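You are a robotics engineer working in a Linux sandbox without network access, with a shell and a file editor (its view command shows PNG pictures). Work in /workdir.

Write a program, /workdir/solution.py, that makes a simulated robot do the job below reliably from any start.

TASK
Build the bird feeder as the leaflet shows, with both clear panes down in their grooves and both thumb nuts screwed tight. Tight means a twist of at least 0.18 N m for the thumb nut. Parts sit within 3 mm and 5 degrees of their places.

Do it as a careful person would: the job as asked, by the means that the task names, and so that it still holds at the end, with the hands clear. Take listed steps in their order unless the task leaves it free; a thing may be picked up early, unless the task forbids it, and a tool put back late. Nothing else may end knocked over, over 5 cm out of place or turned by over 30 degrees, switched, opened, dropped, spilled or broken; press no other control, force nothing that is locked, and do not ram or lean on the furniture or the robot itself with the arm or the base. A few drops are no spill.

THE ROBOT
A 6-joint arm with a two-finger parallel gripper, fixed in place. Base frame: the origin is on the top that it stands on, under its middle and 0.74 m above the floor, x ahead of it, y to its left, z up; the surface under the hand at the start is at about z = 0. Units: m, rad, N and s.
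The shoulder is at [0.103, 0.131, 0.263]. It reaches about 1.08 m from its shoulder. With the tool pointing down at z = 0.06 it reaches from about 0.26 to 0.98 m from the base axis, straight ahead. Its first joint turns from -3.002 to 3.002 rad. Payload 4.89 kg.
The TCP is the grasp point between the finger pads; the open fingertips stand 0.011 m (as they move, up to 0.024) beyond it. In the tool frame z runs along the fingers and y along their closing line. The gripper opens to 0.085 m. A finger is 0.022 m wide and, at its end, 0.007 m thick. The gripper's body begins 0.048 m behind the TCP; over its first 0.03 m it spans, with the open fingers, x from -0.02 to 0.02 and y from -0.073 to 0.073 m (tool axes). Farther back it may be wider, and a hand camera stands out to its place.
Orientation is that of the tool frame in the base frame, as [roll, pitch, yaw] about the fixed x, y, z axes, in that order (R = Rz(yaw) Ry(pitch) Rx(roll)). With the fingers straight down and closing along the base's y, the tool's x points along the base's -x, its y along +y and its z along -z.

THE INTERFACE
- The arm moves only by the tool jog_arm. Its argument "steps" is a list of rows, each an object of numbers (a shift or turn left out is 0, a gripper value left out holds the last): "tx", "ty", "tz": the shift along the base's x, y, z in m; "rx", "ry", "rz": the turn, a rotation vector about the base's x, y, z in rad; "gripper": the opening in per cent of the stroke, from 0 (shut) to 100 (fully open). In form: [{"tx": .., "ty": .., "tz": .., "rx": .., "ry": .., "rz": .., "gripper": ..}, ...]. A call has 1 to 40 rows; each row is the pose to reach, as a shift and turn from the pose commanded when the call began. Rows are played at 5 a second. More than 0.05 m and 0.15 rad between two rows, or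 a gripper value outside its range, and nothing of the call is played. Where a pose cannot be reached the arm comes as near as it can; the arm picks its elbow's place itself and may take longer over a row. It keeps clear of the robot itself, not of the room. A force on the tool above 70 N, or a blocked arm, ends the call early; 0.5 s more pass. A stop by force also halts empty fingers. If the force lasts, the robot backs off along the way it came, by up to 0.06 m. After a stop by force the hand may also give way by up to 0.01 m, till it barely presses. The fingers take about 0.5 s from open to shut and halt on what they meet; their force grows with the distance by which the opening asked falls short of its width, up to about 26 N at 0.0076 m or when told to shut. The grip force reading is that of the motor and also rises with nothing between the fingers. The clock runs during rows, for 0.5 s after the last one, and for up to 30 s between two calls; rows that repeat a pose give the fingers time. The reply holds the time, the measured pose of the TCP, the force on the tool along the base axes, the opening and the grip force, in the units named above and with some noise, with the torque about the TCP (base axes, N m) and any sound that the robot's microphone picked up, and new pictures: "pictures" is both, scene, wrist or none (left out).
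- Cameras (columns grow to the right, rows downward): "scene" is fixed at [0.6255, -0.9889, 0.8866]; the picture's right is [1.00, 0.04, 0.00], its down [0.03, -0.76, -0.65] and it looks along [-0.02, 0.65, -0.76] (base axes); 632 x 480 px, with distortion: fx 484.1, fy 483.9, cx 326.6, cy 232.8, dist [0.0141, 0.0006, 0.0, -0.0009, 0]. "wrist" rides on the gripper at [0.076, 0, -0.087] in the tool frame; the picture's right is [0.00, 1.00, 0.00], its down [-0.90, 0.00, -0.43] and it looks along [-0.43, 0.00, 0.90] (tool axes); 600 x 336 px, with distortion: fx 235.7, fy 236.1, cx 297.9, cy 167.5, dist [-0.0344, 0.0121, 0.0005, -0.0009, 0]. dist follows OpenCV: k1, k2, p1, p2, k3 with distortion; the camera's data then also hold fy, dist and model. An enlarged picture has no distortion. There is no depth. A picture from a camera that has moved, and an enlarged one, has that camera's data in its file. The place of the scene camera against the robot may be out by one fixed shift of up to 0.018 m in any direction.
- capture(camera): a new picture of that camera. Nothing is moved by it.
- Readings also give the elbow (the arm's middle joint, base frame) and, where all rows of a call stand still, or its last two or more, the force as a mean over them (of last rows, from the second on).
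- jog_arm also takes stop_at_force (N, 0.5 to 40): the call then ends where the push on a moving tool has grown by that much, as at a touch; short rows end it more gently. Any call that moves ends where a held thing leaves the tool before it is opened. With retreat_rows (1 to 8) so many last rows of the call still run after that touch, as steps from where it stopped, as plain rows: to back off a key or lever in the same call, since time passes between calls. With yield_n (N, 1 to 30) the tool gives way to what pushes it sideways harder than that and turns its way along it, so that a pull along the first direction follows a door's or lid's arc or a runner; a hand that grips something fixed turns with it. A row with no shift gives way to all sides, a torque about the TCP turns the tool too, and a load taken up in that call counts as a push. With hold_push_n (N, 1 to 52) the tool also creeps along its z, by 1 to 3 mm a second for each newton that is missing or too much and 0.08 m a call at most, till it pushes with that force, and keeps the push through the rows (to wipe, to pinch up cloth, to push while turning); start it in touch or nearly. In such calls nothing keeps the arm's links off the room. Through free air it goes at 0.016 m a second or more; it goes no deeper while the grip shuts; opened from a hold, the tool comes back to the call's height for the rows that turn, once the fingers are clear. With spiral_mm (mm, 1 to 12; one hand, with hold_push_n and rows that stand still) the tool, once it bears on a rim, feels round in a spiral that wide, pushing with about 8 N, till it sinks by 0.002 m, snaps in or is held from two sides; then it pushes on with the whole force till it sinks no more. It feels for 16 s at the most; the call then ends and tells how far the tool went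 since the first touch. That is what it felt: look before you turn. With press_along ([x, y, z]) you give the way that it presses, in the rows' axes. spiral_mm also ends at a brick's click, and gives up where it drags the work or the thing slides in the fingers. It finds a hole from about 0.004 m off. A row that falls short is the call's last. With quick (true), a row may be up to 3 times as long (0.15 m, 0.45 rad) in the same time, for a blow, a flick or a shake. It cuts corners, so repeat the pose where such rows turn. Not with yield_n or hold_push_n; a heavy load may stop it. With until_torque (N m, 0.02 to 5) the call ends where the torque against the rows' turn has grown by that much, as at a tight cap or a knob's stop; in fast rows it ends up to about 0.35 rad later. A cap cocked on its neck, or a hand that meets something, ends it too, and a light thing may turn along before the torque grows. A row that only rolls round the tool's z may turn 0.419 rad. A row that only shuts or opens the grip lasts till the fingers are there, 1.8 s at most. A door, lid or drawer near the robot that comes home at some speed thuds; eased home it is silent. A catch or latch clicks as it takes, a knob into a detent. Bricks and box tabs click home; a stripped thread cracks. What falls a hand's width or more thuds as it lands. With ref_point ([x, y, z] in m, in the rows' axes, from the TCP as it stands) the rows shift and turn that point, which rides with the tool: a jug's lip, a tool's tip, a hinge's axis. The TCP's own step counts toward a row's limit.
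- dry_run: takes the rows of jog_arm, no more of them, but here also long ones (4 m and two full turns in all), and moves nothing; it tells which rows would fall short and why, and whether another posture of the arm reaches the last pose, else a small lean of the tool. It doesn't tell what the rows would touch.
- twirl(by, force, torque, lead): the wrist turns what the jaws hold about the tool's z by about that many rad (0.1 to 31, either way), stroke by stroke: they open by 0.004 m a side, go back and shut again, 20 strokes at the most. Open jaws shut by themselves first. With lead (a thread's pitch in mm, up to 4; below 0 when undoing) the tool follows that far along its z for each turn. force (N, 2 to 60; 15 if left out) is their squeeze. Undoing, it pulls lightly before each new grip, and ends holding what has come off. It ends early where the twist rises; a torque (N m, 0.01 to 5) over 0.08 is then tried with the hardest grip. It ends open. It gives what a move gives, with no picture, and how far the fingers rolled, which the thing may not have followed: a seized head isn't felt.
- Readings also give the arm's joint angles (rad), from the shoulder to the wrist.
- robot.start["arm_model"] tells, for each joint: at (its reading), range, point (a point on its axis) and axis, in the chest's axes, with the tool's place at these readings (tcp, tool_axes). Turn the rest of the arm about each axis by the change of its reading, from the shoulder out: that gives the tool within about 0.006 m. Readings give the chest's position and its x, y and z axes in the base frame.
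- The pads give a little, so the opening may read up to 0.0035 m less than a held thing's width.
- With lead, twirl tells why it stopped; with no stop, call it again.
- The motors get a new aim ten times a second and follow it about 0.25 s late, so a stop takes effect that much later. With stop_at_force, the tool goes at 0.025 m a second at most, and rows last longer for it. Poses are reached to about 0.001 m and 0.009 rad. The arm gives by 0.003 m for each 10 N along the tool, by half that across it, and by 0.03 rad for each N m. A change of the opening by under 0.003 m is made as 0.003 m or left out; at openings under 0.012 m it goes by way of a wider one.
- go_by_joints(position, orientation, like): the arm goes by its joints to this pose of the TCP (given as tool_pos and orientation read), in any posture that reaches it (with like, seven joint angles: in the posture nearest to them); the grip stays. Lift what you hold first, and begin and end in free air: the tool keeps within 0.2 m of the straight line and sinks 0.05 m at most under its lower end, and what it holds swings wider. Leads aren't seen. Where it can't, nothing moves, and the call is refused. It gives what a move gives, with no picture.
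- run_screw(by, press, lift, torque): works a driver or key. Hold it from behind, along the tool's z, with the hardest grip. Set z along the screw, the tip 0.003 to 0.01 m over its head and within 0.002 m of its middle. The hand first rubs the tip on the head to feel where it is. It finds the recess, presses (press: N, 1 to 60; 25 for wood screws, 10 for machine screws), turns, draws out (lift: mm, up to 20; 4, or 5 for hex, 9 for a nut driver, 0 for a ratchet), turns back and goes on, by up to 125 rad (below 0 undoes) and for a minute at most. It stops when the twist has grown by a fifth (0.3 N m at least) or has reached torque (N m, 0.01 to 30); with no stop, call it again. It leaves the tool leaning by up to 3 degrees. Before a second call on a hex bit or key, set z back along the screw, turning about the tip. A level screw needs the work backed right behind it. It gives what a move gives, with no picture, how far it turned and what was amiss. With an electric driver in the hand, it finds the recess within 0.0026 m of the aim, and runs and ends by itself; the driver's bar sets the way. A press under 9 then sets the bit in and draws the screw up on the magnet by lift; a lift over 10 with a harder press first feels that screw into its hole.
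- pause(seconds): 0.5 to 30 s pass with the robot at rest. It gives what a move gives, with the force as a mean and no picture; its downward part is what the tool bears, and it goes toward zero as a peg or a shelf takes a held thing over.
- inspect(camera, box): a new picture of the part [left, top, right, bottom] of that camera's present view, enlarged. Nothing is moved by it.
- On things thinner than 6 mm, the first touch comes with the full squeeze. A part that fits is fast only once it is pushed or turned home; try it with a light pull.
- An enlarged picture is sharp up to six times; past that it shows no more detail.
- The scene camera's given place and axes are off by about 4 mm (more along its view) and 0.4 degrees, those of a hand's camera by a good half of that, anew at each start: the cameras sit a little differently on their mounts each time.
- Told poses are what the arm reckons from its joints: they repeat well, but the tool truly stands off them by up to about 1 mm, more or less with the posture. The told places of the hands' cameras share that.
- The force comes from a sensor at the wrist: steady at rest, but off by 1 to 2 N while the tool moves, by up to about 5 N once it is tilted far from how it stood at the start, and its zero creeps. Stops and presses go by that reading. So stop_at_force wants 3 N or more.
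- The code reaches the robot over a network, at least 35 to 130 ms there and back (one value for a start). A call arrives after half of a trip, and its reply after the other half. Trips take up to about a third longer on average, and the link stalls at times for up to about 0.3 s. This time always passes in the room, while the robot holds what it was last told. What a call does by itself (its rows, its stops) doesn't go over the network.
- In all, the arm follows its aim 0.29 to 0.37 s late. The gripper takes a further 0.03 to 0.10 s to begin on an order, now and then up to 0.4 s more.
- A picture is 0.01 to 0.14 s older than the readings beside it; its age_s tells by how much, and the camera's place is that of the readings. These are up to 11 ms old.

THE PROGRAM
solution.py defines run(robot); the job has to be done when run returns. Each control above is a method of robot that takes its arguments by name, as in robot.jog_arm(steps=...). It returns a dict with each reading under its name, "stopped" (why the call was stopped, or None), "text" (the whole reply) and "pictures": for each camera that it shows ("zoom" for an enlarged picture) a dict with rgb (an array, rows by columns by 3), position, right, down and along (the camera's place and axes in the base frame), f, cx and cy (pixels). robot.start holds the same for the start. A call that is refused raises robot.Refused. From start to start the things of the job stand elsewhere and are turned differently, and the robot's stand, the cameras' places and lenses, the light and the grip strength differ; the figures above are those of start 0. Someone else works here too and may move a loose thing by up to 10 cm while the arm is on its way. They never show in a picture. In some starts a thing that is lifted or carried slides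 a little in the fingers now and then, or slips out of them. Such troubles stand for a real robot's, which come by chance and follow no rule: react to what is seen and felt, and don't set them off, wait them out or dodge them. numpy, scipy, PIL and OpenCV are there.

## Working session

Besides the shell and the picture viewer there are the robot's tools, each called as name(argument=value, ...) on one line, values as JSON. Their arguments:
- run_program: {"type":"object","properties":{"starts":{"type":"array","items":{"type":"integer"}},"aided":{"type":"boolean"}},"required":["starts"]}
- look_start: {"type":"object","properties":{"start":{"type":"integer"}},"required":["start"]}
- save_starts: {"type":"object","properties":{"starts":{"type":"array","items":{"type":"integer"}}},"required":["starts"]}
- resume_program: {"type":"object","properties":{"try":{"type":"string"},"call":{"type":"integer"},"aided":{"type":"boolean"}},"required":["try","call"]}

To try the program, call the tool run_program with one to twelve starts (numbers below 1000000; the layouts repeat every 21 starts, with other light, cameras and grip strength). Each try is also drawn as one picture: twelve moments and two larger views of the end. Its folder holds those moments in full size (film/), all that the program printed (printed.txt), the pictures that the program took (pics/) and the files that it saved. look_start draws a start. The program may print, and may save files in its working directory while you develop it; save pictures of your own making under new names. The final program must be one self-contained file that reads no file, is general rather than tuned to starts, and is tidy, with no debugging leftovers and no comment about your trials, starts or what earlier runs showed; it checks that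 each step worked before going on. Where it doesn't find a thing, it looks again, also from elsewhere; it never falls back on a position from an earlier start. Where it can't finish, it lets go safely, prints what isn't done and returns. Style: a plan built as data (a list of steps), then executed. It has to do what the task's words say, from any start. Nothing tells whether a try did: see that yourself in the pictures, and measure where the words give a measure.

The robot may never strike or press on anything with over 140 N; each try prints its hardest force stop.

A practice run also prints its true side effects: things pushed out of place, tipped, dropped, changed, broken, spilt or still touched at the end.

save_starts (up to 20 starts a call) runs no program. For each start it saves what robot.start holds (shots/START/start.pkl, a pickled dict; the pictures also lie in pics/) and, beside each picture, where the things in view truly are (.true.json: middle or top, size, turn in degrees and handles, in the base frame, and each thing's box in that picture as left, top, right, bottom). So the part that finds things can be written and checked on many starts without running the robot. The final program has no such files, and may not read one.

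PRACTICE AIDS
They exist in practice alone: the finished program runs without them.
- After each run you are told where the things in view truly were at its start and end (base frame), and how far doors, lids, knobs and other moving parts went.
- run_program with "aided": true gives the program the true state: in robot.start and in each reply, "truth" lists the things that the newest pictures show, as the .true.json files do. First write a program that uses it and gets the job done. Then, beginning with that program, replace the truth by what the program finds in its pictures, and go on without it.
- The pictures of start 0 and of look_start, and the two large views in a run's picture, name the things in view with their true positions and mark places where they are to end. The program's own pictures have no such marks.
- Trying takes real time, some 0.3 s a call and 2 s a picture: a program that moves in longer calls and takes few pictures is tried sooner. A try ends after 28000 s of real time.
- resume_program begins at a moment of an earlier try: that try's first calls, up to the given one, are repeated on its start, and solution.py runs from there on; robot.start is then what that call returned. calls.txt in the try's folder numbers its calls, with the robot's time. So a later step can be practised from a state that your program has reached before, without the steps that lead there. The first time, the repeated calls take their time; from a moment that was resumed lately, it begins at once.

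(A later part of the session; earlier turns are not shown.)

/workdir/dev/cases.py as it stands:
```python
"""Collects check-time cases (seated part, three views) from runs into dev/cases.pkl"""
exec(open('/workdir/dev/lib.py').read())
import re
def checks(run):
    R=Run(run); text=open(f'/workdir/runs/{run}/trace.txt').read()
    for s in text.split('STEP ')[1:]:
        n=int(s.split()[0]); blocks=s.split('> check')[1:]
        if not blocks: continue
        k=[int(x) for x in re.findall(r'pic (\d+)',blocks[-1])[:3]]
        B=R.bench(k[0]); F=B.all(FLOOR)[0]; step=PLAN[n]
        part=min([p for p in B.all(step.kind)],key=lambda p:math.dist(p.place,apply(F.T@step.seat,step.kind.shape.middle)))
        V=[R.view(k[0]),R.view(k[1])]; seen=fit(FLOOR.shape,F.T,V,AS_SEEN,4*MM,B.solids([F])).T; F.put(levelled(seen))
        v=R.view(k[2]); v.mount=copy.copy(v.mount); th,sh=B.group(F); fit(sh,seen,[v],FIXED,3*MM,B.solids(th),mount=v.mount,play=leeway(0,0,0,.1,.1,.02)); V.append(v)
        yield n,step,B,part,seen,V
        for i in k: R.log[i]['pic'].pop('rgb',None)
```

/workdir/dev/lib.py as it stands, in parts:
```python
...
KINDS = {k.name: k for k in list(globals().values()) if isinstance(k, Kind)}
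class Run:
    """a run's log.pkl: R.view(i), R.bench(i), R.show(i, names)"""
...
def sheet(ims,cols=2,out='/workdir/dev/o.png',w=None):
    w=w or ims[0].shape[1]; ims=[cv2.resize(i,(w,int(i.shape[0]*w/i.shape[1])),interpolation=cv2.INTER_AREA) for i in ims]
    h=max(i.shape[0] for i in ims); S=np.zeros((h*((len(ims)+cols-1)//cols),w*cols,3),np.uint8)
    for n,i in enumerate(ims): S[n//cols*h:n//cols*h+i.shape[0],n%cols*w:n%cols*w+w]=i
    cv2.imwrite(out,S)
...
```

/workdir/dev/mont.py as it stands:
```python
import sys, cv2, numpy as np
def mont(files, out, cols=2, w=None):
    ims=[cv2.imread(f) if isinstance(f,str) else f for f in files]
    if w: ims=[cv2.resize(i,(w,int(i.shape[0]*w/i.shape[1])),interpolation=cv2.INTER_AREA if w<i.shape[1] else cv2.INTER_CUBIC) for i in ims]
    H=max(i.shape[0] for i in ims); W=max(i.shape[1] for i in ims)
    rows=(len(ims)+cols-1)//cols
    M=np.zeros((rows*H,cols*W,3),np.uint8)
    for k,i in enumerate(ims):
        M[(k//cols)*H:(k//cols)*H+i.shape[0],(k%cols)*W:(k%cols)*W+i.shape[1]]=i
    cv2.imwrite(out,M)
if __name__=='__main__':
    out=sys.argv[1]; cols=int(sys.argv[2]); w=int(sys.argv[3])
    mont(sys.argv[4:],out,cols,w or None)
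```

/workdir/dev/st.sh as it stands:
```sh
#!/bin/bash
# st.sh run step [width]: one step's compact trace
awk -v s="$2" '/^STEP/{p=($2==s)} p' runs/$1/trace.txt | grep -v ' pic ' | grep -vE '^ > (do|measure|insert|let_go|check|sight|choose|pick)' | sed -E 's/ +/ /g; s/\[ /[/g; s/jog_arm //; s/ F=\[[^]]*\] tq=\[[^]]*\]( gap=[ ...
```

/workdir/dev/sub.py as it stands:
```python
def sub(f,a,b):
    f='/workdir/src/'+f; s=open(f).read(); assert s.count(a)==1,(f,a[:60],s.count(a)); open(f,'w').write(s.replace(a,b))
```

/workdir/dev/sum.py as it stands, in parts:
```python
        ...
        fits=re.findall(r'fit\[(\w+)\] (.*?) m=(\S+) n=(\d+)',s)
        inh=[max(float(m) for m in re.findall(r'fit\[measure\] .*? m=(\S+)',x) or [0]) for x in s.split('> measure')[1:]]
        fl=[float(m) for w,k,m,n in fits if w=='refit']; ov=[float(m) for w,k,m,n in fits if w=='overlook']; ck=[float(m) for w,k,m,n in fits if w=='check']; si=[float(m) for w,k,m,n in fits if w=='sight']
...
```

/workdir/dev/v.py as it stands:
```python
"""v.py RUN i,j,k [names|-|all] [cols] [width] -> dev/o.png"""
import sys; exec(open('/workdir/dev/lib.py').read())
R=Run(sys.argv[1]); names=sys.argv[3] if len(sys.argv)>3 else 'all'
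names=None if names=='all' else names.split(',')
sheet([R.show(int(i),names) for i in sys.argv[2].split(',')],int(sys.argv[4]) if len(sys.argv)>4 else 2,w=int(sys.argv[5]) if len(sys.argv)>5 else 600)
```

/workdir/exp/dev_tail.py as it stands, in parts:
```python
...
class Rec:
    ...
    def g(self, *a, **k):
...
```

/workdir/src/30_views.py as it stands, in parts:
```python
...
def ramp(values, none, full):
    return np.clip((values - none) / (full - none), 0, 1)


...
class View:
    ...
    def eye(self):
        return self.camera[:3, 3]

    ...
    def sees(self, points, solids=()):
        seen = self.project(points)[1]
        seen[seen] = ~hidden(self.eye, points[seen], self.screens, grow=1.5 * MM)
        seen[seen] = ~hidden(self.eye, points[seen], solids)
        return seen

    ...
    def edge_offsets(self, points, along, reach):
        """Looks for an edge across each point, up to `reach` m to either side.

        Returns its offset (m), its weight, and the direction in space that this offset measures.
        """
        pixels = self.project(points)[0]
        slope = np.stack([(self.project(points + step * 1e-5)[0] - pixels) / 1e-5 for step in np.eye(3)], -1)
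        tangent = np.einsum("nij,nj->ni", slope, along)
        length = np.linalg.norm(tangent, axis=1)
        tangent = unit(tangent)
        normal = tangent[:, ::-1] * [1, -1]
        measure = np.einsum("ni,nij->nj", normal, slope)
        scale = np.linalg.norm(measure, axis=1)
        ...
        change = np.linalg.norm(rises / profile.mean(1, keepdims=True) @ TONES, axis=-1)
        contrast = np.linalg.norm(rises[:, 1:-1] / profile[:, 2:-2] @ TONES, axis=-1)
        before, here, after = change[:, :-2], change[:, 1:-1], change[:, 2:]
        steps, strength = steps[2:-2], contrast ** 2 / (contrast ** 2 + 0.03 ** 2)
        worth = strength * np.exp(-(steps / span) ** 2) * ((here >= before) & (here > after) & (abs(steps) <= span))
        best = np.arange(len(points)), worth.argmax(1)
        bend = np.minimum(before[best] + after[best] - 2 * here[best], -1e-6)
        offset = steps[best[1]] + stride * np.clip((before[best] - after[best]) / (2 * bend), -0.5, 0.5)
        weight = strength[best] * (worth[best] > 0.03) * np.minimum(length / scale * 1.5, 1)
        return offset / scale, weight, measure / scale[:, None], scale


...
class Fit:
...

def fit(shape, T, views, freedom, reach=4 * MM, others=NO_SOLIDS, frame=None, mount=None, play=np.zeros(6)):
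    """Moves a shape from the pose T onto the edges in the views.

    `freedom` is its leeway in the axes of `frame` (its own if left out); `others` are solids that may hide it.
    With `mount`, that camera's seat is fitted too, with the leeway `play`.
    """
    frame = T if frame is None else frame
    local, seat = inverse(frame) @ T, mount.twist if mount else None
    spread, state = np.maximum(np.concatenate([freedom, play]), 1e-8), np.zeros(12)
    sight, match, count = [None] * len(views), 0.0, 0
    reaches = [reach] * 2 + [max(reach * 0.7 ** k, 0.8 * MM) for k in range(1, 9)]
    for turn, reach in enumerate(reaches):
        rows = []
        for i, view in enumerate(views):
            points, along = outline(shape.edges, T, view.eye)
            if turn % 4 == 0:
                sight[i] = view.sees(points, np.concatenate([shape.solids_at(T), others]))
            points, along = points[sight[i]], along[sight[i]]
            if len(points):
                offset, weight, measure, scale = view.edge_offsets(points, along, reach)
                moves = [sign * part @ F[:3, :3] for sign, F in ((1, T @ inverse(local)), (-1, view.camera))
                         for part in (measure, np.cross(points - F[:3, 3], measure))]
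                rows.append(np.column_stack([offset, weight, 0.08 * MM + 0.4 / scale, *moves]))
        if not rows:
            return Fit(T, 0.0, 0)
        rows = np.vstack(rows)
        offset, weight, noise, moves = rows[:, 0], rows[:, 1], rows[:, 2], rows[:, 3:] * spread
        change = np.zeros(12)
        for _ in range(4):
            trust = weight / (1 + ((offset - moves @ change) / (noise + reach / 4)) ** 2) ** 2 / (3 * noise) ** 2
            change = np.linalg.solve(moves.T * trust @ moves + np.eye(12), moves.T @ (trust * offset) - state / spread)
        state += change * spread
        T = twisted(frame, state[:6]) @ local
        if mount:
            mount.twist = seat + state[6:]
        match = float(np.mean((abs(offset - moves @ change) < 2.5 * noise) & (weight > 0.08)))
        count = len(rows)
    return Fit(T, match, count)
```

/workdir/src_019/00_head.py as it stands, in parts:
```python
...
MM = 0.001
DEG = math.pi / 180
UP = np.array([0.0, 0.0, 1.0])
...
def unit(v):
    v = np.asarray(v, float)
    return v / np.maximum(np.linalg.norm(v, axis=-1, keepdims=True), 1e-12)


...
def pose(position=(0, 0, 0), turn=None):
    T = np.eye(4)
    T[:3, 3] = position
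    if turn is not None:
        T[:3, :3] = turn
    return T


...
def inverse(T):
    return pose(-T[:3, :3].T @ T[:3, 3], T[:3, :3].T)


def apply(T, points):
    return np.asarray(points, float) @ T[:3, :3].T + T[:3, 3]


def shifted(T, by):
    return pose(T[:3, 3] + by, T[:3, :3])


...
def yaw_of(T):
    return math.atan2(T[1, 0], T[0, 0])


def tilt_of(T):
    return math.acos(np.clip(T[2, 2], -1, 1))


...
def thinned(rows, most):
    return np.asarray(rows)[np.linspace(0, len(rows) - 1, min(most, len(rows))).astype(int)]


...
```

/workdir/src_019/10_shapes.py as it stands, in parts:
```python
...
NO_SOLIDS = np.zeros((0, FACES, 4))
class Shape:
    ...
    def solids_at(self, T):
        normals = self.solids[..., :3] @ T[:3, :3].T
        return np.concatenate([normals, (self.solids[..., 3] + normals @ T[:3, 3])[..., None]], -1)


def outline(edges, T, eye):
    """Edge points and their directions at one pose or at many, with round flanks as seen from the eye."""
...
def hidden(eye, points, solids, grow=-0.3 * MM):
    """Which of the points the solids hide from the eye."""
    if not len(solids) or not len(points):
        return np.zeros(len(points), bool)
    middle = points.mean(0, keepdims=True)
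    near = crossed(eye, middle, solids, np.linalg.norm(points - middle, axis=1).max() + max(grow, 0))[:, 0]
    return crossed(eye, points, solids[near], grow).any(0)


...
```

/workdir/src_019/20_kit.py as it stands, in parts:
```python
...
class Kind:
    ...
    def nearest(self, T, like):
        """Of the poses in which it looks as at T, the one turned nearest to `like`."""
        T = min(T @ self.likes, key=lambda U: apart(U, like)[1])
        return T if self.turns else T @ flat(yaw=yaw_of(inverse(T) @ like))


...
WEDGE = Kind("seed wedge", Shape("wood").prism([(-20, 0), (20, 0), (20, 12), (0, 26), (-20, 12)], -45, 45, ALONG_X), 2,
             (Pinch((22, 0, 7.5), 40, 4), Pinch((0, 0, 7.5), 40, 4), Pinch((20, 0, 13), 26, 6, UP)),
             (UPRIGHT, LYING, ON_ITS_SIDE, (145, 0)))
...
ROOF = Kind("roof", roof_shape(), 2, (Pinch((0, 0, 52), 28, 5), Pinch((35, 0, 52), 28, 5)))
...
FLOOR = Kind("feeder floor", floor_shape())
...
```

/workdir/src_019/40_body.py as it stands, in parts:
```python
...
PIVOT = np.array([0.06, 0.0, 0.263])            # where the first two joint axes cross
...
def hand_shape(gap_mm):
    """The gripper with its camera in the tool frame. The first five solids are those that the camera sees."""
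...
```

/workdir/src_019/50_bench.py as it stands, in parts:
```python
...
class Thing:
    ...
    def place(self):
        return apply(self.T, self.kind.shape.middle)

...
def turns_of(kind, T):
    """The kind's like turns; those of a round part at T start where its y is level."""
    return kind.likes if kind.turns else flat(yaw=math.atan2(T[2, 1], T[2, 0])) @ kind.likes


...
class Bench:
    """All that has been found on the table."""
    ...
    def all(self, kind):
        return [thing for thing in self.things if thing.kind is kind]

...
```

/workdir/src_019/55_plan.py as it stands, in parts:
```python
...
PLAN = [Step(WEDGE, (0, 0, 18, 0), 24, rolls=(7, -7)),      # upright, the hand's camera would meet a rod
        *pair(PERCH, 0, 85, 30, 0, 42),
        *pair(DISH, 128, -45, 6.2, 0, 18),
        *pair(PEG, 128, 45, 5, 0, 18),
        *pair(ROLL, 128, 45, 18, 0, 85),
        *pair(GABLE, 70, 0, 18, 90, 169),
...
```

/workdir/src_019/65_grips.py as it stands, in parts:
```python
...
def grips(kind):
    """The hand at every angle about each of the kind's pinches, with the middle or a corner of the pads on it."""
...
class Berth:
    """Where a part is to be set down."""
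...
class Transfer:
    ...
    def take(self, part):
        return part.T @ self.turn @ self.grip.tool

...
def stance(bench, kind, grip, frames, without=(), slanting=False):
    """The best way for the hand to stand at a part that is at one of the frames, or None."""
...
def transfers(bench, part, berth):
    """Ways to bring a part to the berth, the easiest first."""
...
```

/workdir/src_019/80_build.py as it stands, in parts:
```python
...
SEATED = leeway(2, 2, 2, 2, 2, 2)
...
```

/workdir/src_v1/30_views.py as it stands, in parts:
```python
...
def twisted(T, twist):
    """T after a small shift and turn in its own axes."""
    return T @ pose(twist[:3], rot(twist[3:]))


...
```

```bash
cd /workdir; dev/st.sh 019_start17 11 190 | head -90
```

```text
STEP 11 pane call 274
 > advance pane pane c274
 < choose cost 1.6 pinch (0, 0, 66) lean 15 open 19 berth feeder floor
 #277 n=15 d=[-127.5 -211. -50.1] at [77.2 283.2 123.6] gap=18.8 g=0 
 sure? 0.86+0.88 at [61.2 314.8 0. ]
 fit[sight] pane m=0.79 n=364 moved [-0.7 0.2 -0. ] [-0.03, -0.02, 0.07]
 #281 n=2 d=[1.2 0.4 0. ] at [79.2 283.6 123.7] gap=18.8 g=0 
 #282 n=11 stop_a=6 d=[0. 0. -37.5] at [79. 284. 85.6] gap=18.8 g=0 
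 #283 n=2 d=[0. 0. 0.] at [79. 283.9 85.6] F=[-0.5 0.1 0.5] gap=2.8 g=20 
 #285 n=36 d=[153.9 288.1 123.1] at [232.5 571.7 209.1] F=[-0.6 -0.7 0.2] gap=2.8 g=21 
 fit[refit] feeder floor m=0.90 n=862 moved [0.2 -0.2 0. ] [-0.01, 0.0, -0.13]
 fit[measure] pane m=0.98 n=326 moved [-0.9 0.6 0.6] [0.37, -0.03, 0.05]
 #289 n=3 stop_a=8 d=[1.3 0.9 -4.9] at [233.4 573.2 204. ] F=[-0.6 -1. -0.1] gap=2.8 g=21 
 #290 n=32 stop_a=6 d=[0.1 -0. -96.5] at [234.1 573. 109.4] F=[-1. -0.7 2.5] gap=2.8 g=21 
 #291 n=2 d=[0. 0. 0.] at [234.4 573. 107.2] gap=18.8 g=0 
 #292 n=5 d=[0. 0. 45.1] at [234.2 573. 152.5] gap=18.8 g=0 
 fit[refit] feeder floor m=0.90 n=571 moved [0.2 0.3 -0.1] [-0.02, -0.0, 0.02]
 fit[check] pane m=0.88 n=292 moved [0.1 -0.8 0.6] [0.29, -0.19, 0.14]
 < check [0.2 -0.8 5. ] [0.09, -0.26, 0.16]
 > advance pane pane c295
 < choose cost 0.1 pinch (0, 0, 66) lean 0 open 19 berth feeder floor
 #298 n=8 d=[-3.2 -3.9 -2.1] at [230.9 568.9 150.4] gap=18.8 g=0 
 fit[sight] pane m=1.00 n=240 moved [-0. -0.1 0.1] [0.08, 0.0, 0.09]
 sure? 1.00+0.54 at [233. 571.2 35.1]
 #302 n=2 d=[2.1 1.9 0.2] at [232.7 570.4 150.6] gap=18.8 g=0 
 #303 n=10 stop_a=6 d=[0. 0. -35.4] at [232.6 571.1 114.9] gap=18.8 g=0 
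 #304 n=2 d=[0. 0. 0.] at [232.6 571.1 115. ] F=[-0.4 -1.3 1.1] gap=2.8 g=21 
 #306 n=10 d=[-2.6 -1.1 94. ] at [230.2 569.3 209.4] F=[0. -0.9 0.2] gap=2.8 g=21 
 fit[refit] feeder floor m=0.89 n=985 moved [-0.5 -0.2 0.4] [-0.05, -0.03, 0.01]
 fit[measure] pane m=0.80 n=385 moved [0.2 0.5 -1.1] [0.17, 0.14, -0.03]
 #310 n=2 stop_a=8 d=[-0.4 -0.9 -3.1] at [230.4 568.6 206. ] F=[-0.6 -0.8 0.5] gap=2.8 g=21 
 #311 n=32 stop_a=6 d=[-0.1 0. -96.5] at [230.2 569.2 193. ] F=[-0.3 -1.3 0.4] gap=2.8 g=21 STOP row 12 (touch)
 #312 n=12 stop_a=6 d=[-0.4 -0.4 -6. ] at [229.8 569.3 192.1] F=[-1. 0.4 1.2] gap=3.1 g=21 STOP row 10 (touch)
 fit[refit] feeder floor m=0.86 n=876 moved [-0.2 0.4 0. ] [-0.02, -0.05, 0.16]
 fit[measure] pane m=0.76 n=370 moved [-4.8 1.3 -0.2] [0.96, 3.48, 0.65]
 #316 n=14 hold_p=10 d=[0. 0. 0.] at [230.4 570.2 186.2] F=[0.8 3.4 7.2] gap=3.1 g=21 
 #317 n=22 stop_a=10 d=[0. 0. -76.4] at [230.5 569.5 118.8] F=[0.6 0.2 1.6] gap=2.8 g=20 STOP row 17 (touch)
 #318 n=12 stop_a=10 d=[-0.1 0.7 -6. ] at [230.5 569.2 118.8] F=[0.7 1.5 1.4] gap=2.8 g=21 STOP row 9 (touch)
 fit[refit] feeder floor m=0.67 n=479 moved [0.5 -0.2 -0.2] [-0.03, 0.04, 0.25]
 fit[measure] pane m=0.74 n=168 moved [0.7 -0.7 0.1] [-0.77, -0.68, -0.49]
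 #322 n=14 hold_p=10 d=[0. 0. 0.] at [230.6 568.8 118.4] F=[1.4 1.3 9.3] gap=2.8 g=20 
 #323 n=9 stop_a=14 d=[0. 0. -8.9] at [231.3 569.2 117.1] F=[0.1 -0.3 1.3] gap=2.8 g=21 STOP row 8 (touch)
 #324 n=12 stop_a=14 d=[-0.7 -0.4 -6. ] at [230. 568.3 116.9] F=[0.5 -0.3 13.1] gap=2.8 g=21 
 fit[refit] feeder floor m=0.70 n=501 moved [0.2 -0.2 0. ] [-0.02, -0.01, 0.13]
 fit[measure] pane m=0.77 n=159 moved [-0.9 -0.5 -1.1] [-0.17, 0.93, -0.08]
 #328 n=14 hold_p=10 d=[0. 0. 0.] at [229.5 568.7 116.8] F=[0.7 0.4 9.1] gap=2.8 g=21 
 #329 n=11 d=[0. 0. 94.5] at [229.1 567.6 207.7] F=[-0.8 -0.3 0.4] gap=2.8 g=21 
 fit[refit] feeder floor m=0.64 n=1149 moved [-0. -0.1 0.1] [-0.0, 0.03, -0.0]
 fit[measure] pane m=0.56 n=383 moved [2.6 0. 0.9] [-0.06, -2.5, 0.06]
 #333 n=2 stop_a=8 d=[1.5 1.1 -2.9] at [230.6 568.8 204.4] F=[-0.5 -1. 0.2] gap=2.8 g=21 
 #334 n=32 stop_a=6 d=[0.1 0.2 -95.8] at [230.7 568.9 117.1] F=[-0.4 -1.3 1.1] gap=2.8 g=21 STOP row 27 (touch)
 #335 n=12 stop_a=6 d=[0.1 0.4 -6. ] at [230.9 569.1 117.1] F=[-0.9 -1. 1.2] gap=2.8 g=21 STOP row 7 (touch)
 fit[refit] feeder floor m=0.71 n=483 moved [1.1 -0.2 0.1] [0.02, 0.01, -0.1]
 fit[measure] pane m=0.81 n=162 moved [-0.8 -0. 0.5] [0.06, 0.7, -0.09]
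 #339 n=14 hold_p=10 d=[0. 0. 0.] at [231.7 570.4 117.2] F=[-0.8 -1.5 9.6] gap=3.1 g=21 
 #340 n=9 stop_a=10 d=[0. 0. -7.7] at [231.6 570.2 117.2] F=[-0.9 -0.6 2. ] gap=2.8 g=21 STOP row 6 (touch)
 #341 n=12 stop_a=10 d=[0.1 0.2 -6. ] at [231.7 570. 117.2] F=[-0.3 -0.4 1.2] gap=2.8 g=21 STOP row 10 (touch)
 fit[refit] feeder floor m=0.67 n=486 moved [0.9 0.3 0.3] [0.02, -0.01, 0.14]
 fit[measure] pane m=0.75 n=165 moved [-1.9 -0. -0.1] [0.0, 1.61, -0.07]
 #345 n=14 hold_p=10 d=[0. 0. 0.] at [231.8 570.5 117.1] F=[0.9 -2.2 10.6] gap=3.1 g=21 
 #346 n=9 stop_a=14 d=[0. 0. -7.2] at [231.6 569.9 117.1] F=[0.4 0.2 1.4] gap=2.8 g=21 STOP row 8 (touch)
 #347 n=12 stop_a=14 d=[0.2 0.6 -6. ] at [231.8 570.7 116.9] F=[0.2 -0.2 0.9] gap=2.8 g=21 STOP row 12 (touch)
 fit[refit] feeder floor m=0.70 n=493 moved [-0.2 -0.1 0.2] [0.01, -0.04, -0.03]
 fit[measure] pane m=0.76 n=165 moved [-0.2 -0. -1.3] [0.03, 0.21, -0.06]
 #351 n=14 hold_p=10 d=[0. 0. 0.] at [231.4 571.2 116.8] F=[-0.4 -1.1 9.7] gap=2.8 g=21 
 #352 n=11 d=[0. 0. 94.7] at [231.7 570.3 207.5] F=[-0.2 -0.6 0.3] gap=2.8 g=21 
 fit[refit] feeder floor m=0.66 n=1024 moved [-0.1 0.1 -0.2] [0.02, 0.03, 0.09]
 fit[measure] pane m=0.59 n=389 moved [2. 0. 0.3] [-0.03, -1.74, 0.1]
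 #356 n=2 stop_a=8 d=[0.2 -0.4 -2.6] at [231.3 570. 205. ] F=[-0.1 -0.4 -0.1] gap=2.8 g=21 
 #357 n=32 stop_a=6 d=[0. 0. -96.5] at [232.3 570.3 117.3] F=[0.2 -0.7 1.2] gap=2.8 g=21 STOP row 27 (touch)
 #358 n=12 stop_a=6 d=[-0.6 0.1 -6. ] at [232. 570.3 117.3] F=[0.4 -0.7 1.4] gap=3.1 g=20 STOP row 7 (touch)
 fit[refit] feeder floor m=0.67 n=545 moved [-0.4 -0. -0.2] [-0.02, 0.03, 0.01]
 fit[measure] pane m=0.81 n=165 moved [0.9 -0.1 -0. ] [-0.04, -0.74, -0.03]
 #362 n=14 hold_p=10 d=[0. 0. 0.] at [232.2 570.5 117.3] F=[-0.3 -1.1 8.9] gap=2.8 g=20 
 #363 n=9 stop_a=10 d=[0. 0. -6.9] at [232.4 570.7 117.3] F=[-0.4 -1.6 1.1] gap=2.8 g=20 STOP row 7 (touch)
 #364 n=12 stop_a=10 d=[-0.2 -0.2 -6. ] at [232.5 570.3 117.3] F=[0.1 -0.8 1.4] gap=2.8 g=21 STOP row 9 (touch)
 fit[refit] feeder floor m=0.70 n=537 moved [0.1 -0.2 0. ] [-0.01, -0.01, -0.12]
 fit[measure] pane m=0.81 n=167 moved [0.7 0. 0.3] [0.01, -0.64, 0.01]
 #368 n=14 hold_p=10 d=[0. 0. 0.] at [232.8 571.3 117.2] F=[-2.2 -2.3 11.9] gap=2.8 g=20 
 #369 n=9 stop_a=14 d=[0. 0. -6.9] at [233.3 571.7 117.1] F=[-0.8 -0.3 1.4] gap=2.8 g=20 STOP row 9 (touch)
 #370 n=12 stop_a=14 d=[-0.5 -0.4 -6. ] at [233.8 571.9 116.9] F=[-0.4 -0.4 1.2] gap=2.8 g=21 STOP row 12 (touch)
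 fit[refit] feeder floor m=0.70 n=450 moved [0.3 0.3 -0.2] [-0.01, -0.02, -0.07]
 fit[measure] pane m=0.85 n=167 moved [-0.5 0. 0.3] [-0.0, 0.44, 0.01]
 #374 n=14 hold_p=10 d=[0. 0. 0.] at [234.4 572.7 116.8] F=[-0.7 -2.9 10.1] gap=3.1 g=21 
 #375 n=11 d=[0. 0. 93.4] at [233.9 571.8 206.4] F=[-0.4 -0.6 0.1] gap=2.8 g=21 
 fit[refit] feeder floor m=0.69 n=906 moved [-0.1 -0.1 -0.2] [-0.0, 0.05, 0.15]
 fit[measure] pane m=0.61 n=388 moved [-1.5 0.1 -0.8] [0.05, 1.33, 0.02]
 #379 n=2 stop_a=8 d=[-2.5 -2. -1.3] at [231. 570. 205.1] F=[0. -0.6 0.6] gap=2.8 g=20 
 #380 n=32 stop_a=6 d=[0.2 0.1 -95.9] at [231.7 570.5 117.7] F=[0. 0. 1.] gap=2.8 g=21 STOP row 28 (touch)
 #381 n=12 stop_a=6 d=[-0.1 -0.3 -6. ] at [231.9 570.2 117.7] F=[0.3 -0.1 1.5] gap=2.8 g=21 STOP row 7 (touch)
```

```bash
cd /workdir; ls runs/019_start17; grep -E 'STEP|< check' runs/019_start17/trace.txt | head -40; awk '/^STEP 11/{p=1} p' runs/019_start17/trace.txt | grep ' pic ' | head -24 | tr '\n' ' '
```

```text
calls.txt
film
film.png
log.pkl
pics
printed.txt
solution.py
trace.txt
STEP 0 seed wedge call 28 t=33
 < check  [-0.3  0.8  0.3] [0.04, 0.06, 0.01]
STEP 1 perch call 49 t=95
 < check  [ 1.8 -0.8  0.4] [-0.31, -0.42, -0.0]
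STEP 2 perch call 75 t=129
 < check  [ 2.  -0.1  0.5] [0.16, 0.13, -0.0]
STEP 3 water dish call 96 t=154
 < check  [0.1 0.1 0.2] [0.07, 0.11, -0.0]
STEP 4 water dish call 118 t=186
 < check  [-0.4  0.9  0.2] [0.26, -0.75, 0.0]
STEP 5 suet peg call 141 t=221
 < check  [ 0.  -0.3  1.4] [0.0, 0.12, -0.0]
STEP 6 suet peg call 162 t=249
 < check  [ 0.6 -0.2  1.3] [-0.15, -0.44, -0.0]
STEP 7 suet roll call 184 t=280
 < check  [-0.1 -0.2  0.4] [0.05, -0.1, 0.0]
STEP 8 suet roll call 205 t=310
 < check  [ 0.8 -0.2  0.3] [0.0, -0.12, 0.0]
STEP 9 gable call 227 t=348
 < check  [ 0.  -0.2  0.2] [0.07, -0.02, -0.05]
STEP 10 gable call 250 t=388
 < check  [ 0.6 -0.2  0.3] [-0.35, 0.07, 0.07]
STEP 11 pane call 274 t=434
 < check  [ 0.2 -0.8  5. ] [0.09, -0.26, 0.16]
   #278 pic 115 wrist     #279 pic 116 wrist zoom    #280 pic 117 scene     #286 pic 118 wrist     #287 pic 119 wrist zoom    #288 pic 120 scene zoom    #293 pic 121 wrist     #294 pic 122 wrist zoom    #295 pic 123 scene zoom    #299 pic 124 wrist     #300 pic 125 wrist zoom    #301 pic 126 scene     #307 pic 127 wrist     #308 pic 128 wrist zoom    #309 pic 129 scene zoom    #313 pic 130 wrist     #314 pic 131 wrist zoom    #315 pic 132 scene zoom    #319 pic 133 wrist     #320 pic 134 wrist zoom    #321 pic 135 scene zoom    #325 pic 136 wrist     #326 pic 137 wrist zoom    #327 pic 138 scene zoom 
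```

```bash
cd /workdir; python3 dev/v.py 019_start17 119,120,122,123,134,135 - 2 700
```

```text
(no output)
```

View /workdir/dev/o.png

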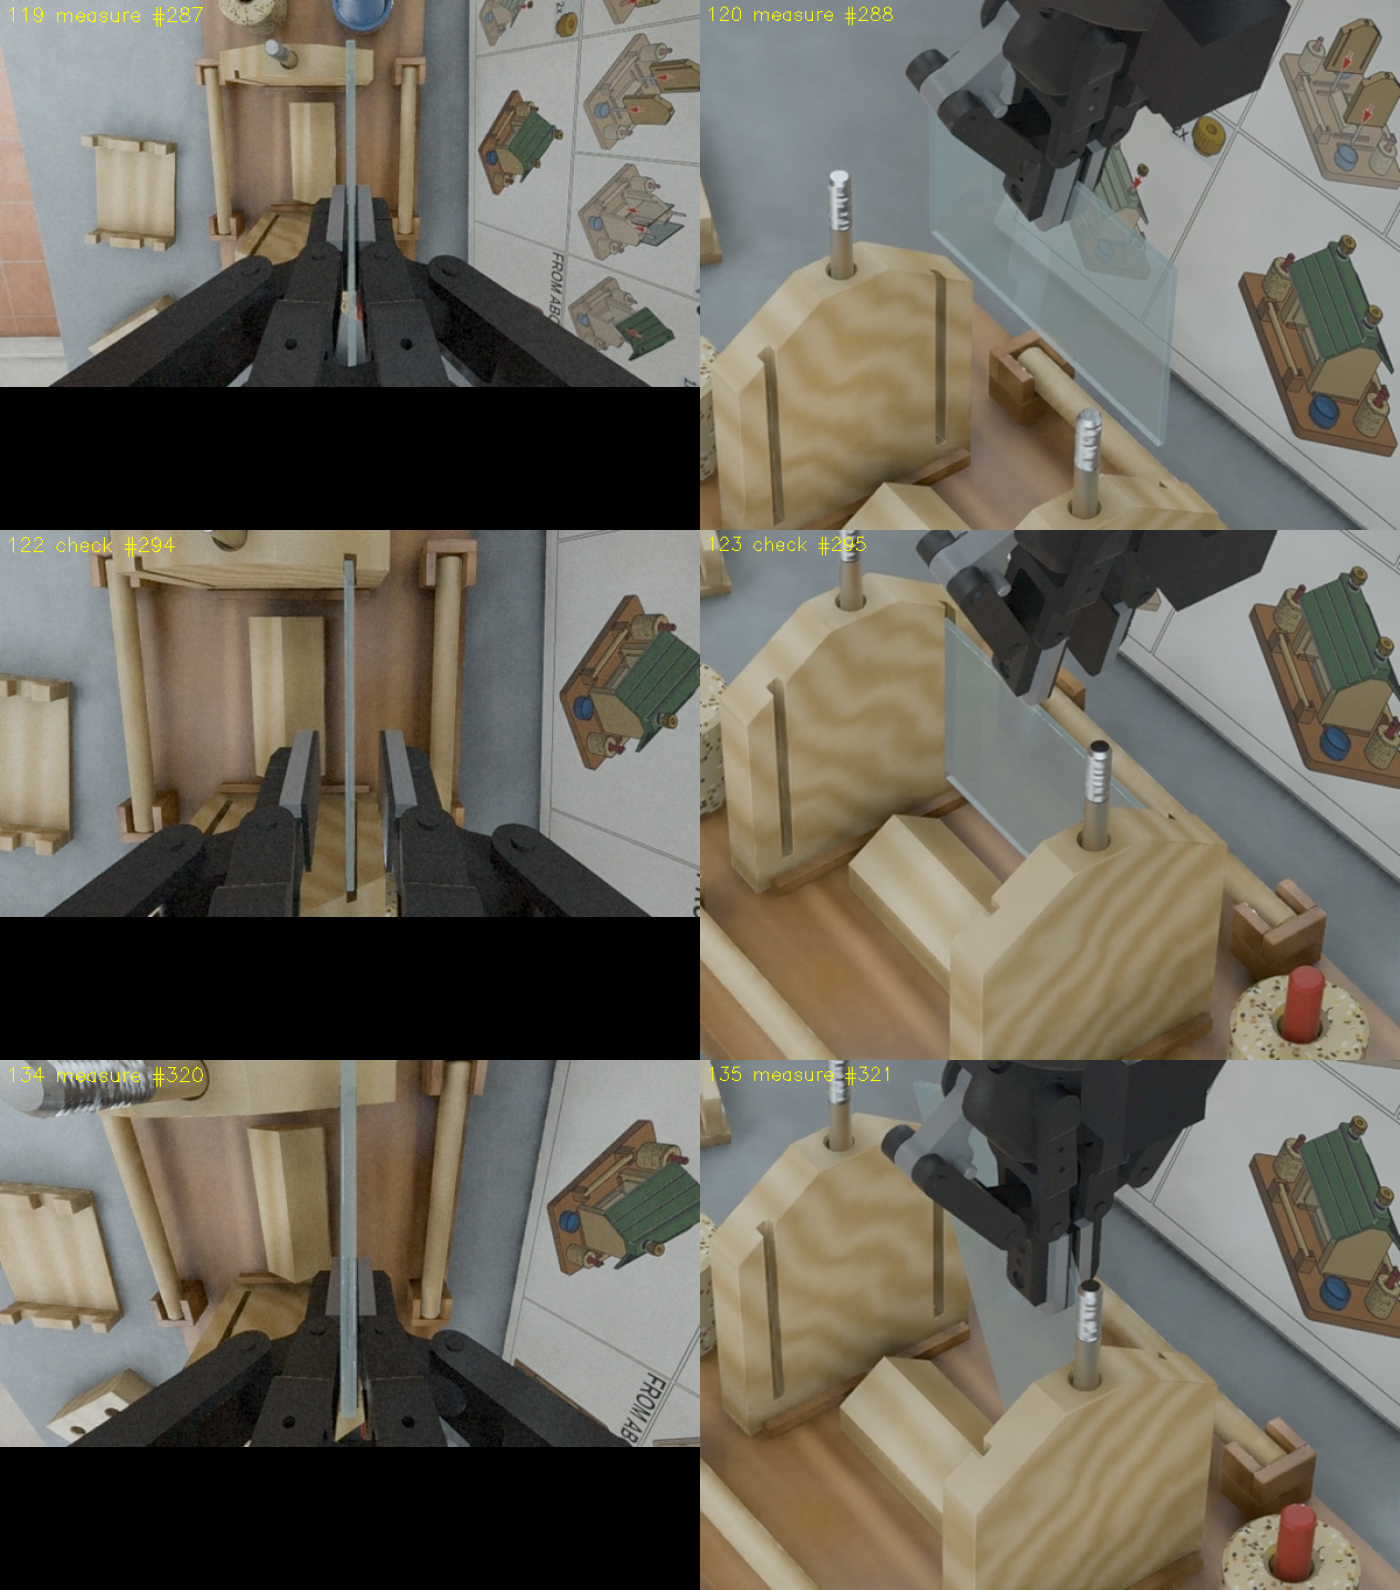

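```bash
cd /workdir; cat > dev/stat.py <<'EOF'
"""stat.py RUN... first-try insertion per kind"""
import sys,re,collections
D=collections.defaultdict(list)
for run in sys.argv[1:]:
    text=open(f'/workdir/runs/{run}/trace.txt').read()
    for s in text.split('STEP ')[1:]:
        kind=' '.join(s.split('\n')[0].split()[1:-3])
        ins=s.split('> insert')[1:]
        if ins:
            first=ins[0].split('> let_go')[0]
            D[kind].append('%d/%d%s'%(first.count('> measure'),first.count('hold_p='),'+'*(len(ins)-1) if len(ins)<5 else '+n'))
for k,v in D.items(): print('%-11s'%k,' '.join(x.replace('1/0','.') for x in v))
EOF
python3 dev/stat.py $(cd runs; ls -d 018* 019*)
```

```text
seed wedge  . . . . . . . . . . .
perch       2/1 2/1 2/1 2/1 3/1 2/1 2/1 . 16/12 16/12 3/1 2/1 . 2/1+n 2/1 . 2/1 2/1+n 2/1 2/1 2/1 4/2++
water dish  . 2/1 . . . . . . . . . . . . . . . . . . . .
suet peg    2/1 . . . . . . 2/1 . . . 2/1 . 2/1 . . 2/1 2/1 . 2/1 . .
suet roll   . . . . . . . . . . . . . . . . . . . . . .
gable       .+ . . .+ . . 2/1+ 2/1 . . . . 2/0 . . . . . . . . .
pane        . . . . . . 2/1 . . . . . . . .+ . . . . . .
roof        . . . . . . . . .
washer      2/1 . . . . . . . 2/1 2/1 . . . . . . . .
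thumb nut   . 2/1 2/1 . 2/1 . . . . . . . . . . . . .
```

```bash
cd /workdir; cat > /tmp/e.py <<'EOF'
exec(open('/workdir/dev/sub.py').read())
sub('30_views.py','''        Returns its offset (m), its weight, and the direction in space that this offset measures.
''','''        Returns its offset (m), how clear it is, how squarely it is seen, the direction in space that the offset
        measures, and the pixels to a metre.
''')
sub('30_views.py','''        weight = strength[best] * (worth[best] > 0.03) * np.minimum(length / scale * 1.5, 1)
        return offset / scale, weight, measure / scale[:, None], scale
''','''        clear = ramp(strength[best], 0.1, 0.7) * (worth[best] > 0.03)
        return offset / scale, clear, np.minimum(length / scale * 1.5, 1), measure / scale[:, None], scale
''')
s=open('/workdir/src/30_views.py').read()
i=s.index('def fit(shape')
s=s[:i]+'''def fit(shape, T, views, freedom, reach=4 * MM, others=NO_SOLIDS, frame=None, mount=None, play=np.zeros(6)):
    """Moves a shape from the pose T onto the edges in the views.

    `freedom` is its leeway in the axes of `frame` (its own if left out); `others` are solids that may hide it.
    With `mount`, that camera's seat is fitted too, with the leeway `play`. Shading makes round flanks look a little
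    wider or narrower than they are, so each view gets a free swell for them.
    """
    frame = T if frame is None else frame
    local, seat = inverse(frame) @ T, mount.twist if mount else None
    spread = np.maximum(np.concatenate([freedom, play, np.full(len(views), 0.5 * MM)]), 1e-8)
    state, sight = np.zeros(len(spread)), [None] * len(views)
    for turn, reach in enumerate([reach] * 2 + [max(reach * 0.7 ** k, 0.8 * MM) for k in range(1, 9)]):
        rows = []
        for i, view in enumerate(views):
            if turn % 4 == 0:
                solids = np.concatenate([shape.solids_at(T), others])
                sight[i] = thinned(shape.edges[view.sees(outline(shape.edges, T, view.eye)[0], solids)], 2500)
            if len(sight[i]):
                points, along = outline(sight[i], T, view.eye)
                offset, clear, facing, measure, scale = view.edge_offsets(points, along, reach)
                moves = [sign * part @ F[:3, :3] for sign, F in ((1, T @ inverse(local)), (-1, view.camera))
                         for part in (measure, np.cross(points - F[:3, 3], measure))]
                outward = unit(points - apply(T, sight[i][:, :3])) * (sight[i][:, 6:] != 0)
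                moves.append(np.outer(np.sum(outward * measure, 1), np.arange(len(views)) == i))
                rows.append(np.column_stack([offset, clear, facing, 0.08 * MM + 0.4 / scale, *moves]))
        if not rows:
            return Fit(T, 0.0, 0)
        rows = np.vstack(rows)
        (offset, clear, facing, noise), moves = rows[:, :4].T, rows[:, 4:] * spread
        change = np.zeros(len(spread))
        for _ in range(4):
            miss = (offset - moves @ change) / (noise + reach / 4)
            trust = clear * facing / (1 + miss ** 2) ** 2 / (3 * noise) ** 2
            change = np.linalg.solve(moves.T * trust @ moves + np.eye(len(spread)),
                                     moves.T @ (trust * offset) - state / spread)
        state[:12] += (change * spread)[:12]
        T = twisted(frame, state[:6]) @ local
        if mount:
            mount.twist = seat + state[6:12]
    found = clear * ramp(abs(offset - moves @ change) / noise, 3, 1.5)
    return Fit(T, float(np.average(found, weights=facing + 1e-9)), len(rows))
'''
open('/workdir/src/30_views.py','w').write(s)
sub('10_shapes.py','''    middle = points.mean(0, keepdims=True)
    near =''','''    if len(points) > 1500:
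        return np.concatenate([hidden(eye, some, solids, grow) for some in np.array_split(points, 2)])
    middle = points.mean(0, keepdims=True)
    near =''')
EOF
python3 /tmp/e.py; cat > dev/t7.py <<'EOF'
"""hypotheses at check time: match and offsets for starts at rise 0, 6, 12"""
exec(open('/workdir/dev/cases.py').read())
import collections
out=collections.defaultdict(list)
for run in sys.argv[1:]:
  for n,step,B,part,seen,V in checks(run):
    S=step.kind.shape; seat=step.kind.nearest(seen@step.seat,part.T); others=B.solids([part]); line=''
    fs=[fit(S,T,V,SEATED,3.5*MM,others,pose(apply(T,S.middle))) for T in (shifted(seat,UP*r*MM) for r in (0,6,12))]
    d=[(apply(f.T,S.middle)-apply(seat,S.middle))@seen[:3,:3]*1000 for f in fs]
    wrong=[f.match for f,x in zip(fs,d) if np.linalg.norm(x)>3]
    out[step.kind.name].append((fs[0].match,max(wrong or [0]),*d[0],run[9:]+':%d'%n))
for k,v in out.items():
    a=np.array([x[:5] for x in v],float)
    print('%-11s'%k,'true m',np.percentile(a[:,0],[0,20,50]),'wrong',np.percentile(a[:,1],[50,80,100]),'margin',np.sort(a[:,0]-a[:,1])[:3],'z',np.percentile(a[:,4],[0,50,100]),'xy',np.percentile(np.hypot(a[:,2],a[:,3]),[50,100]),v[np.argmin(a[:,0]-a[:,1])][5])
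EOF
time python3 dev/t7.py 019_start{1,5,7,13,14,15,16,17,19} 018_start{3,12}
```

```text
seed wedge  true m [0.96 0.96 0.97] wrong [0.53 0.56 0.63] margin [0.36 0.38 0.4 ] z [-0.02  0.23  1.14] xy [0.68 0.87] 16:0
perch       true m [0.87 0.93 0.95] wrong [0.74 0.78 0.92] margin [0.03 0.05 0.12] z [-0.63  0.05  2.12] xy [0.2  0.57] 16:2
water dish  true m [0.85 0.89 0.91] wrong [0.46 0.52 0.59] margin [0.32 0.32 0.34] z [-0.45 -0.06  0.58] xy [0.41 0.99] 12:4
suet peg    true m [0.85 0.9  0.92] wrong [0.72 0.76 0.9 ] margin [-0.    0.    0.03] z [0.2  1.14 1.73] xy [0.29 0.77] 14:6
suet roll   true m [0.8  0.89 0.9 ] wrong [0.58 0.63 0.71] margin [0.17 0.19 0.2 ] z [-0.25  0.23  1.35] xy [0.45 1.35] 13:8
gable       true m [0.82 0.88 0.9 ] wrong [0.57 0.61 0.71] margin [0.18 0.2  0.24] z [-0.23  0.16  0.85] xy [0.44 1.25] 7:9
pane        true m [0.88 0.94 0.98] wrong [0.86 0.93 0.96] margin [-0.01  0.    0.02] z [-1.37 -0.05  1.24] xy [0.42 1.04] 15:12
roof        true m [0.86 0.9  0.91] wrong [0.37 0.39 0.44] margin [0.46 0.52 0.52] z [0.01 0.35 0.51] xy [0.74 0.98] 1:13
washer      true m [0.8  0.9  0.94] wrong [0.46 0.5  0.53] margin [0.37 0.39 0.41] z [-0.02  0.58  1.02] xy [0.45 1.03] 19:15
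thumb nut   true m [0.81 0.85 0.87] wrong [0.49 0.64 0.7 ] margin [0.17 0.18 0.21] z [-0.14  0.37  1.13] xy [0.4  0.84] 5:17
real	0m53.357s
user	0m52.948s
sys	0m0.522s
```

```bash
cd /workdir; cat > dev/top.py <<'EOF'
def top(B,extra=(),size=900,centre=None,span=1.5,hands=()):
    c=np.array(centre if centre is not None else B.all(FLOOR)[0].place[:2]); im=np.full((size,size,3),255,np.uint8)
    px=lambda P:np.rint(np.column_stack([(P[:,0]-c[0])/span+.5,.5-(P[:,1]-c[1])/span])*size).astype(np.int32)
    if B.table is not None: cv2.polylines(im,[px(B.table[:,0]/1000)],True,(200,200,200))
    for t in list(B.things)+list(extra):
        cv2.polylines(im,[cv2.convexHull(px(t.skin))],True,(0,0,255) if t in extra else (0,0,0)); cv2.putText(im,t.kind.name[-6:],tuple(map(int,px(t.place[None])[0])),0,.35,(255,0,0))
    for T in hands: cv2.polylines(im,[cv2.convexHull(px(apply(T,hand_shape(50).skin)))],True,(0,160,0))
    cv2.circle(im,tuple(map(int,px(PIVOT[None])[0])),4,(0,0,255),-1)
    return im
def state(R,key):
    S=R.D['states'][key]; B=Bench(); th=[Thing(KINDS[n],T) for n,T,c in S['world']]; arm=Thing(None,S['aim'])
    for t,(n,T,c) in zip(th,S['world']): t.carrier=arm if c==-2 else None if c==-1 else th[c]
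    n=len(th)-S['lost']; B.things,B.lost,B.pedestal,B.table=th[:n],th[n:],th[0],S['table']
    return B,S
EOF
echo "exec(open('/workdir/dev/top.py').read())" >> dev/lib.py
cat > dev/t8.py <<'EOF'
exec(open('/workdir/dev/lib.py').read())
ims=[]
for run,kind,n in (('019_start13',ROOF,13),('019_start4',WEDGE,0)):
    R=Run(run); B,S=state(R,'end'); part=B.all(kind)[0]; F=B.all(FLOOR)[0]; step=PLAN[n]
    print(run,part.T[:3,3],tilt_of(part.T)/DEG,F.T[:3,3],yaw_of(F.T)/DEG)
    tr=list(islice(transfers(B,part,Berth(F,step.settings,step.travel)),6)); print([round(t.cost,1) for t in tr])
    picks=[(g,stance(B,kind,g,part.T@turns_of(kind,part.T),slanting=True)) for g in grips(kind)]; picks=[(g,s) for g,s in picks if s]
    print(len(picks),'picks',[(g.pinch.point,round(s.cost,1)) for g,s in picks[:5]])
    ims.append(top(B,size=700,hands=[t.take(part) for t in tr[:2]]))
sheet(ims,2)
EOF
python3 dev/t8.py; grep -m4 dry runs/019_start13/trace.txt | cut -c1-260; grep -m3 dry runs/019_start4/trace.txt | cut -c1-260
```

```text
019_start13 [ 0.86 -0.48 -0.  ] 0.0 [ 0.54 -0.25  0.  ] -40.22686711287654
[]
0 picks []
019_start4 [ 0.36 -0.3   0.  ] 4.318947133836479e-05 [ 0.53 -0.28  0.  ] -49.28210834240007
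[]
0 picks []
   #378 dry would fall short: row 17, 18, 19, 20, 21, 22, 23, 24, 25, 26, 27, 28, 29, 30, 31, 32 (row 17: the arm would meet the robot's body; short by 0.011 m and 0.122 rad; no clear posture reaches the last pos
   #379 dry would fall short: row 29, 30, 31, 32 (row 29: the arm would meet the robot's body; short by 0.006 m and 0.052 rad; no clear posture reaches the last pose from here; it does with the tool turned by [-0
   #380 dry would fall short: row 15, 16, 17, 18, 19, 20, 21, 22, 23, 24, 25, 26, 27, 28, 29, 30, 31, 32 (row 15: the arm would meet the robot's body; short by 0.006 m and 0.07 rad; no clear posture reaches the l
   #381 dry would fall short: row 30, 31, 32 (row 30: the arm would meet the robot's body; short by 0.006 m and 0.07 rad; no clear posture reaches the last pose from here; it does with the tool turned by [-0.192,
```

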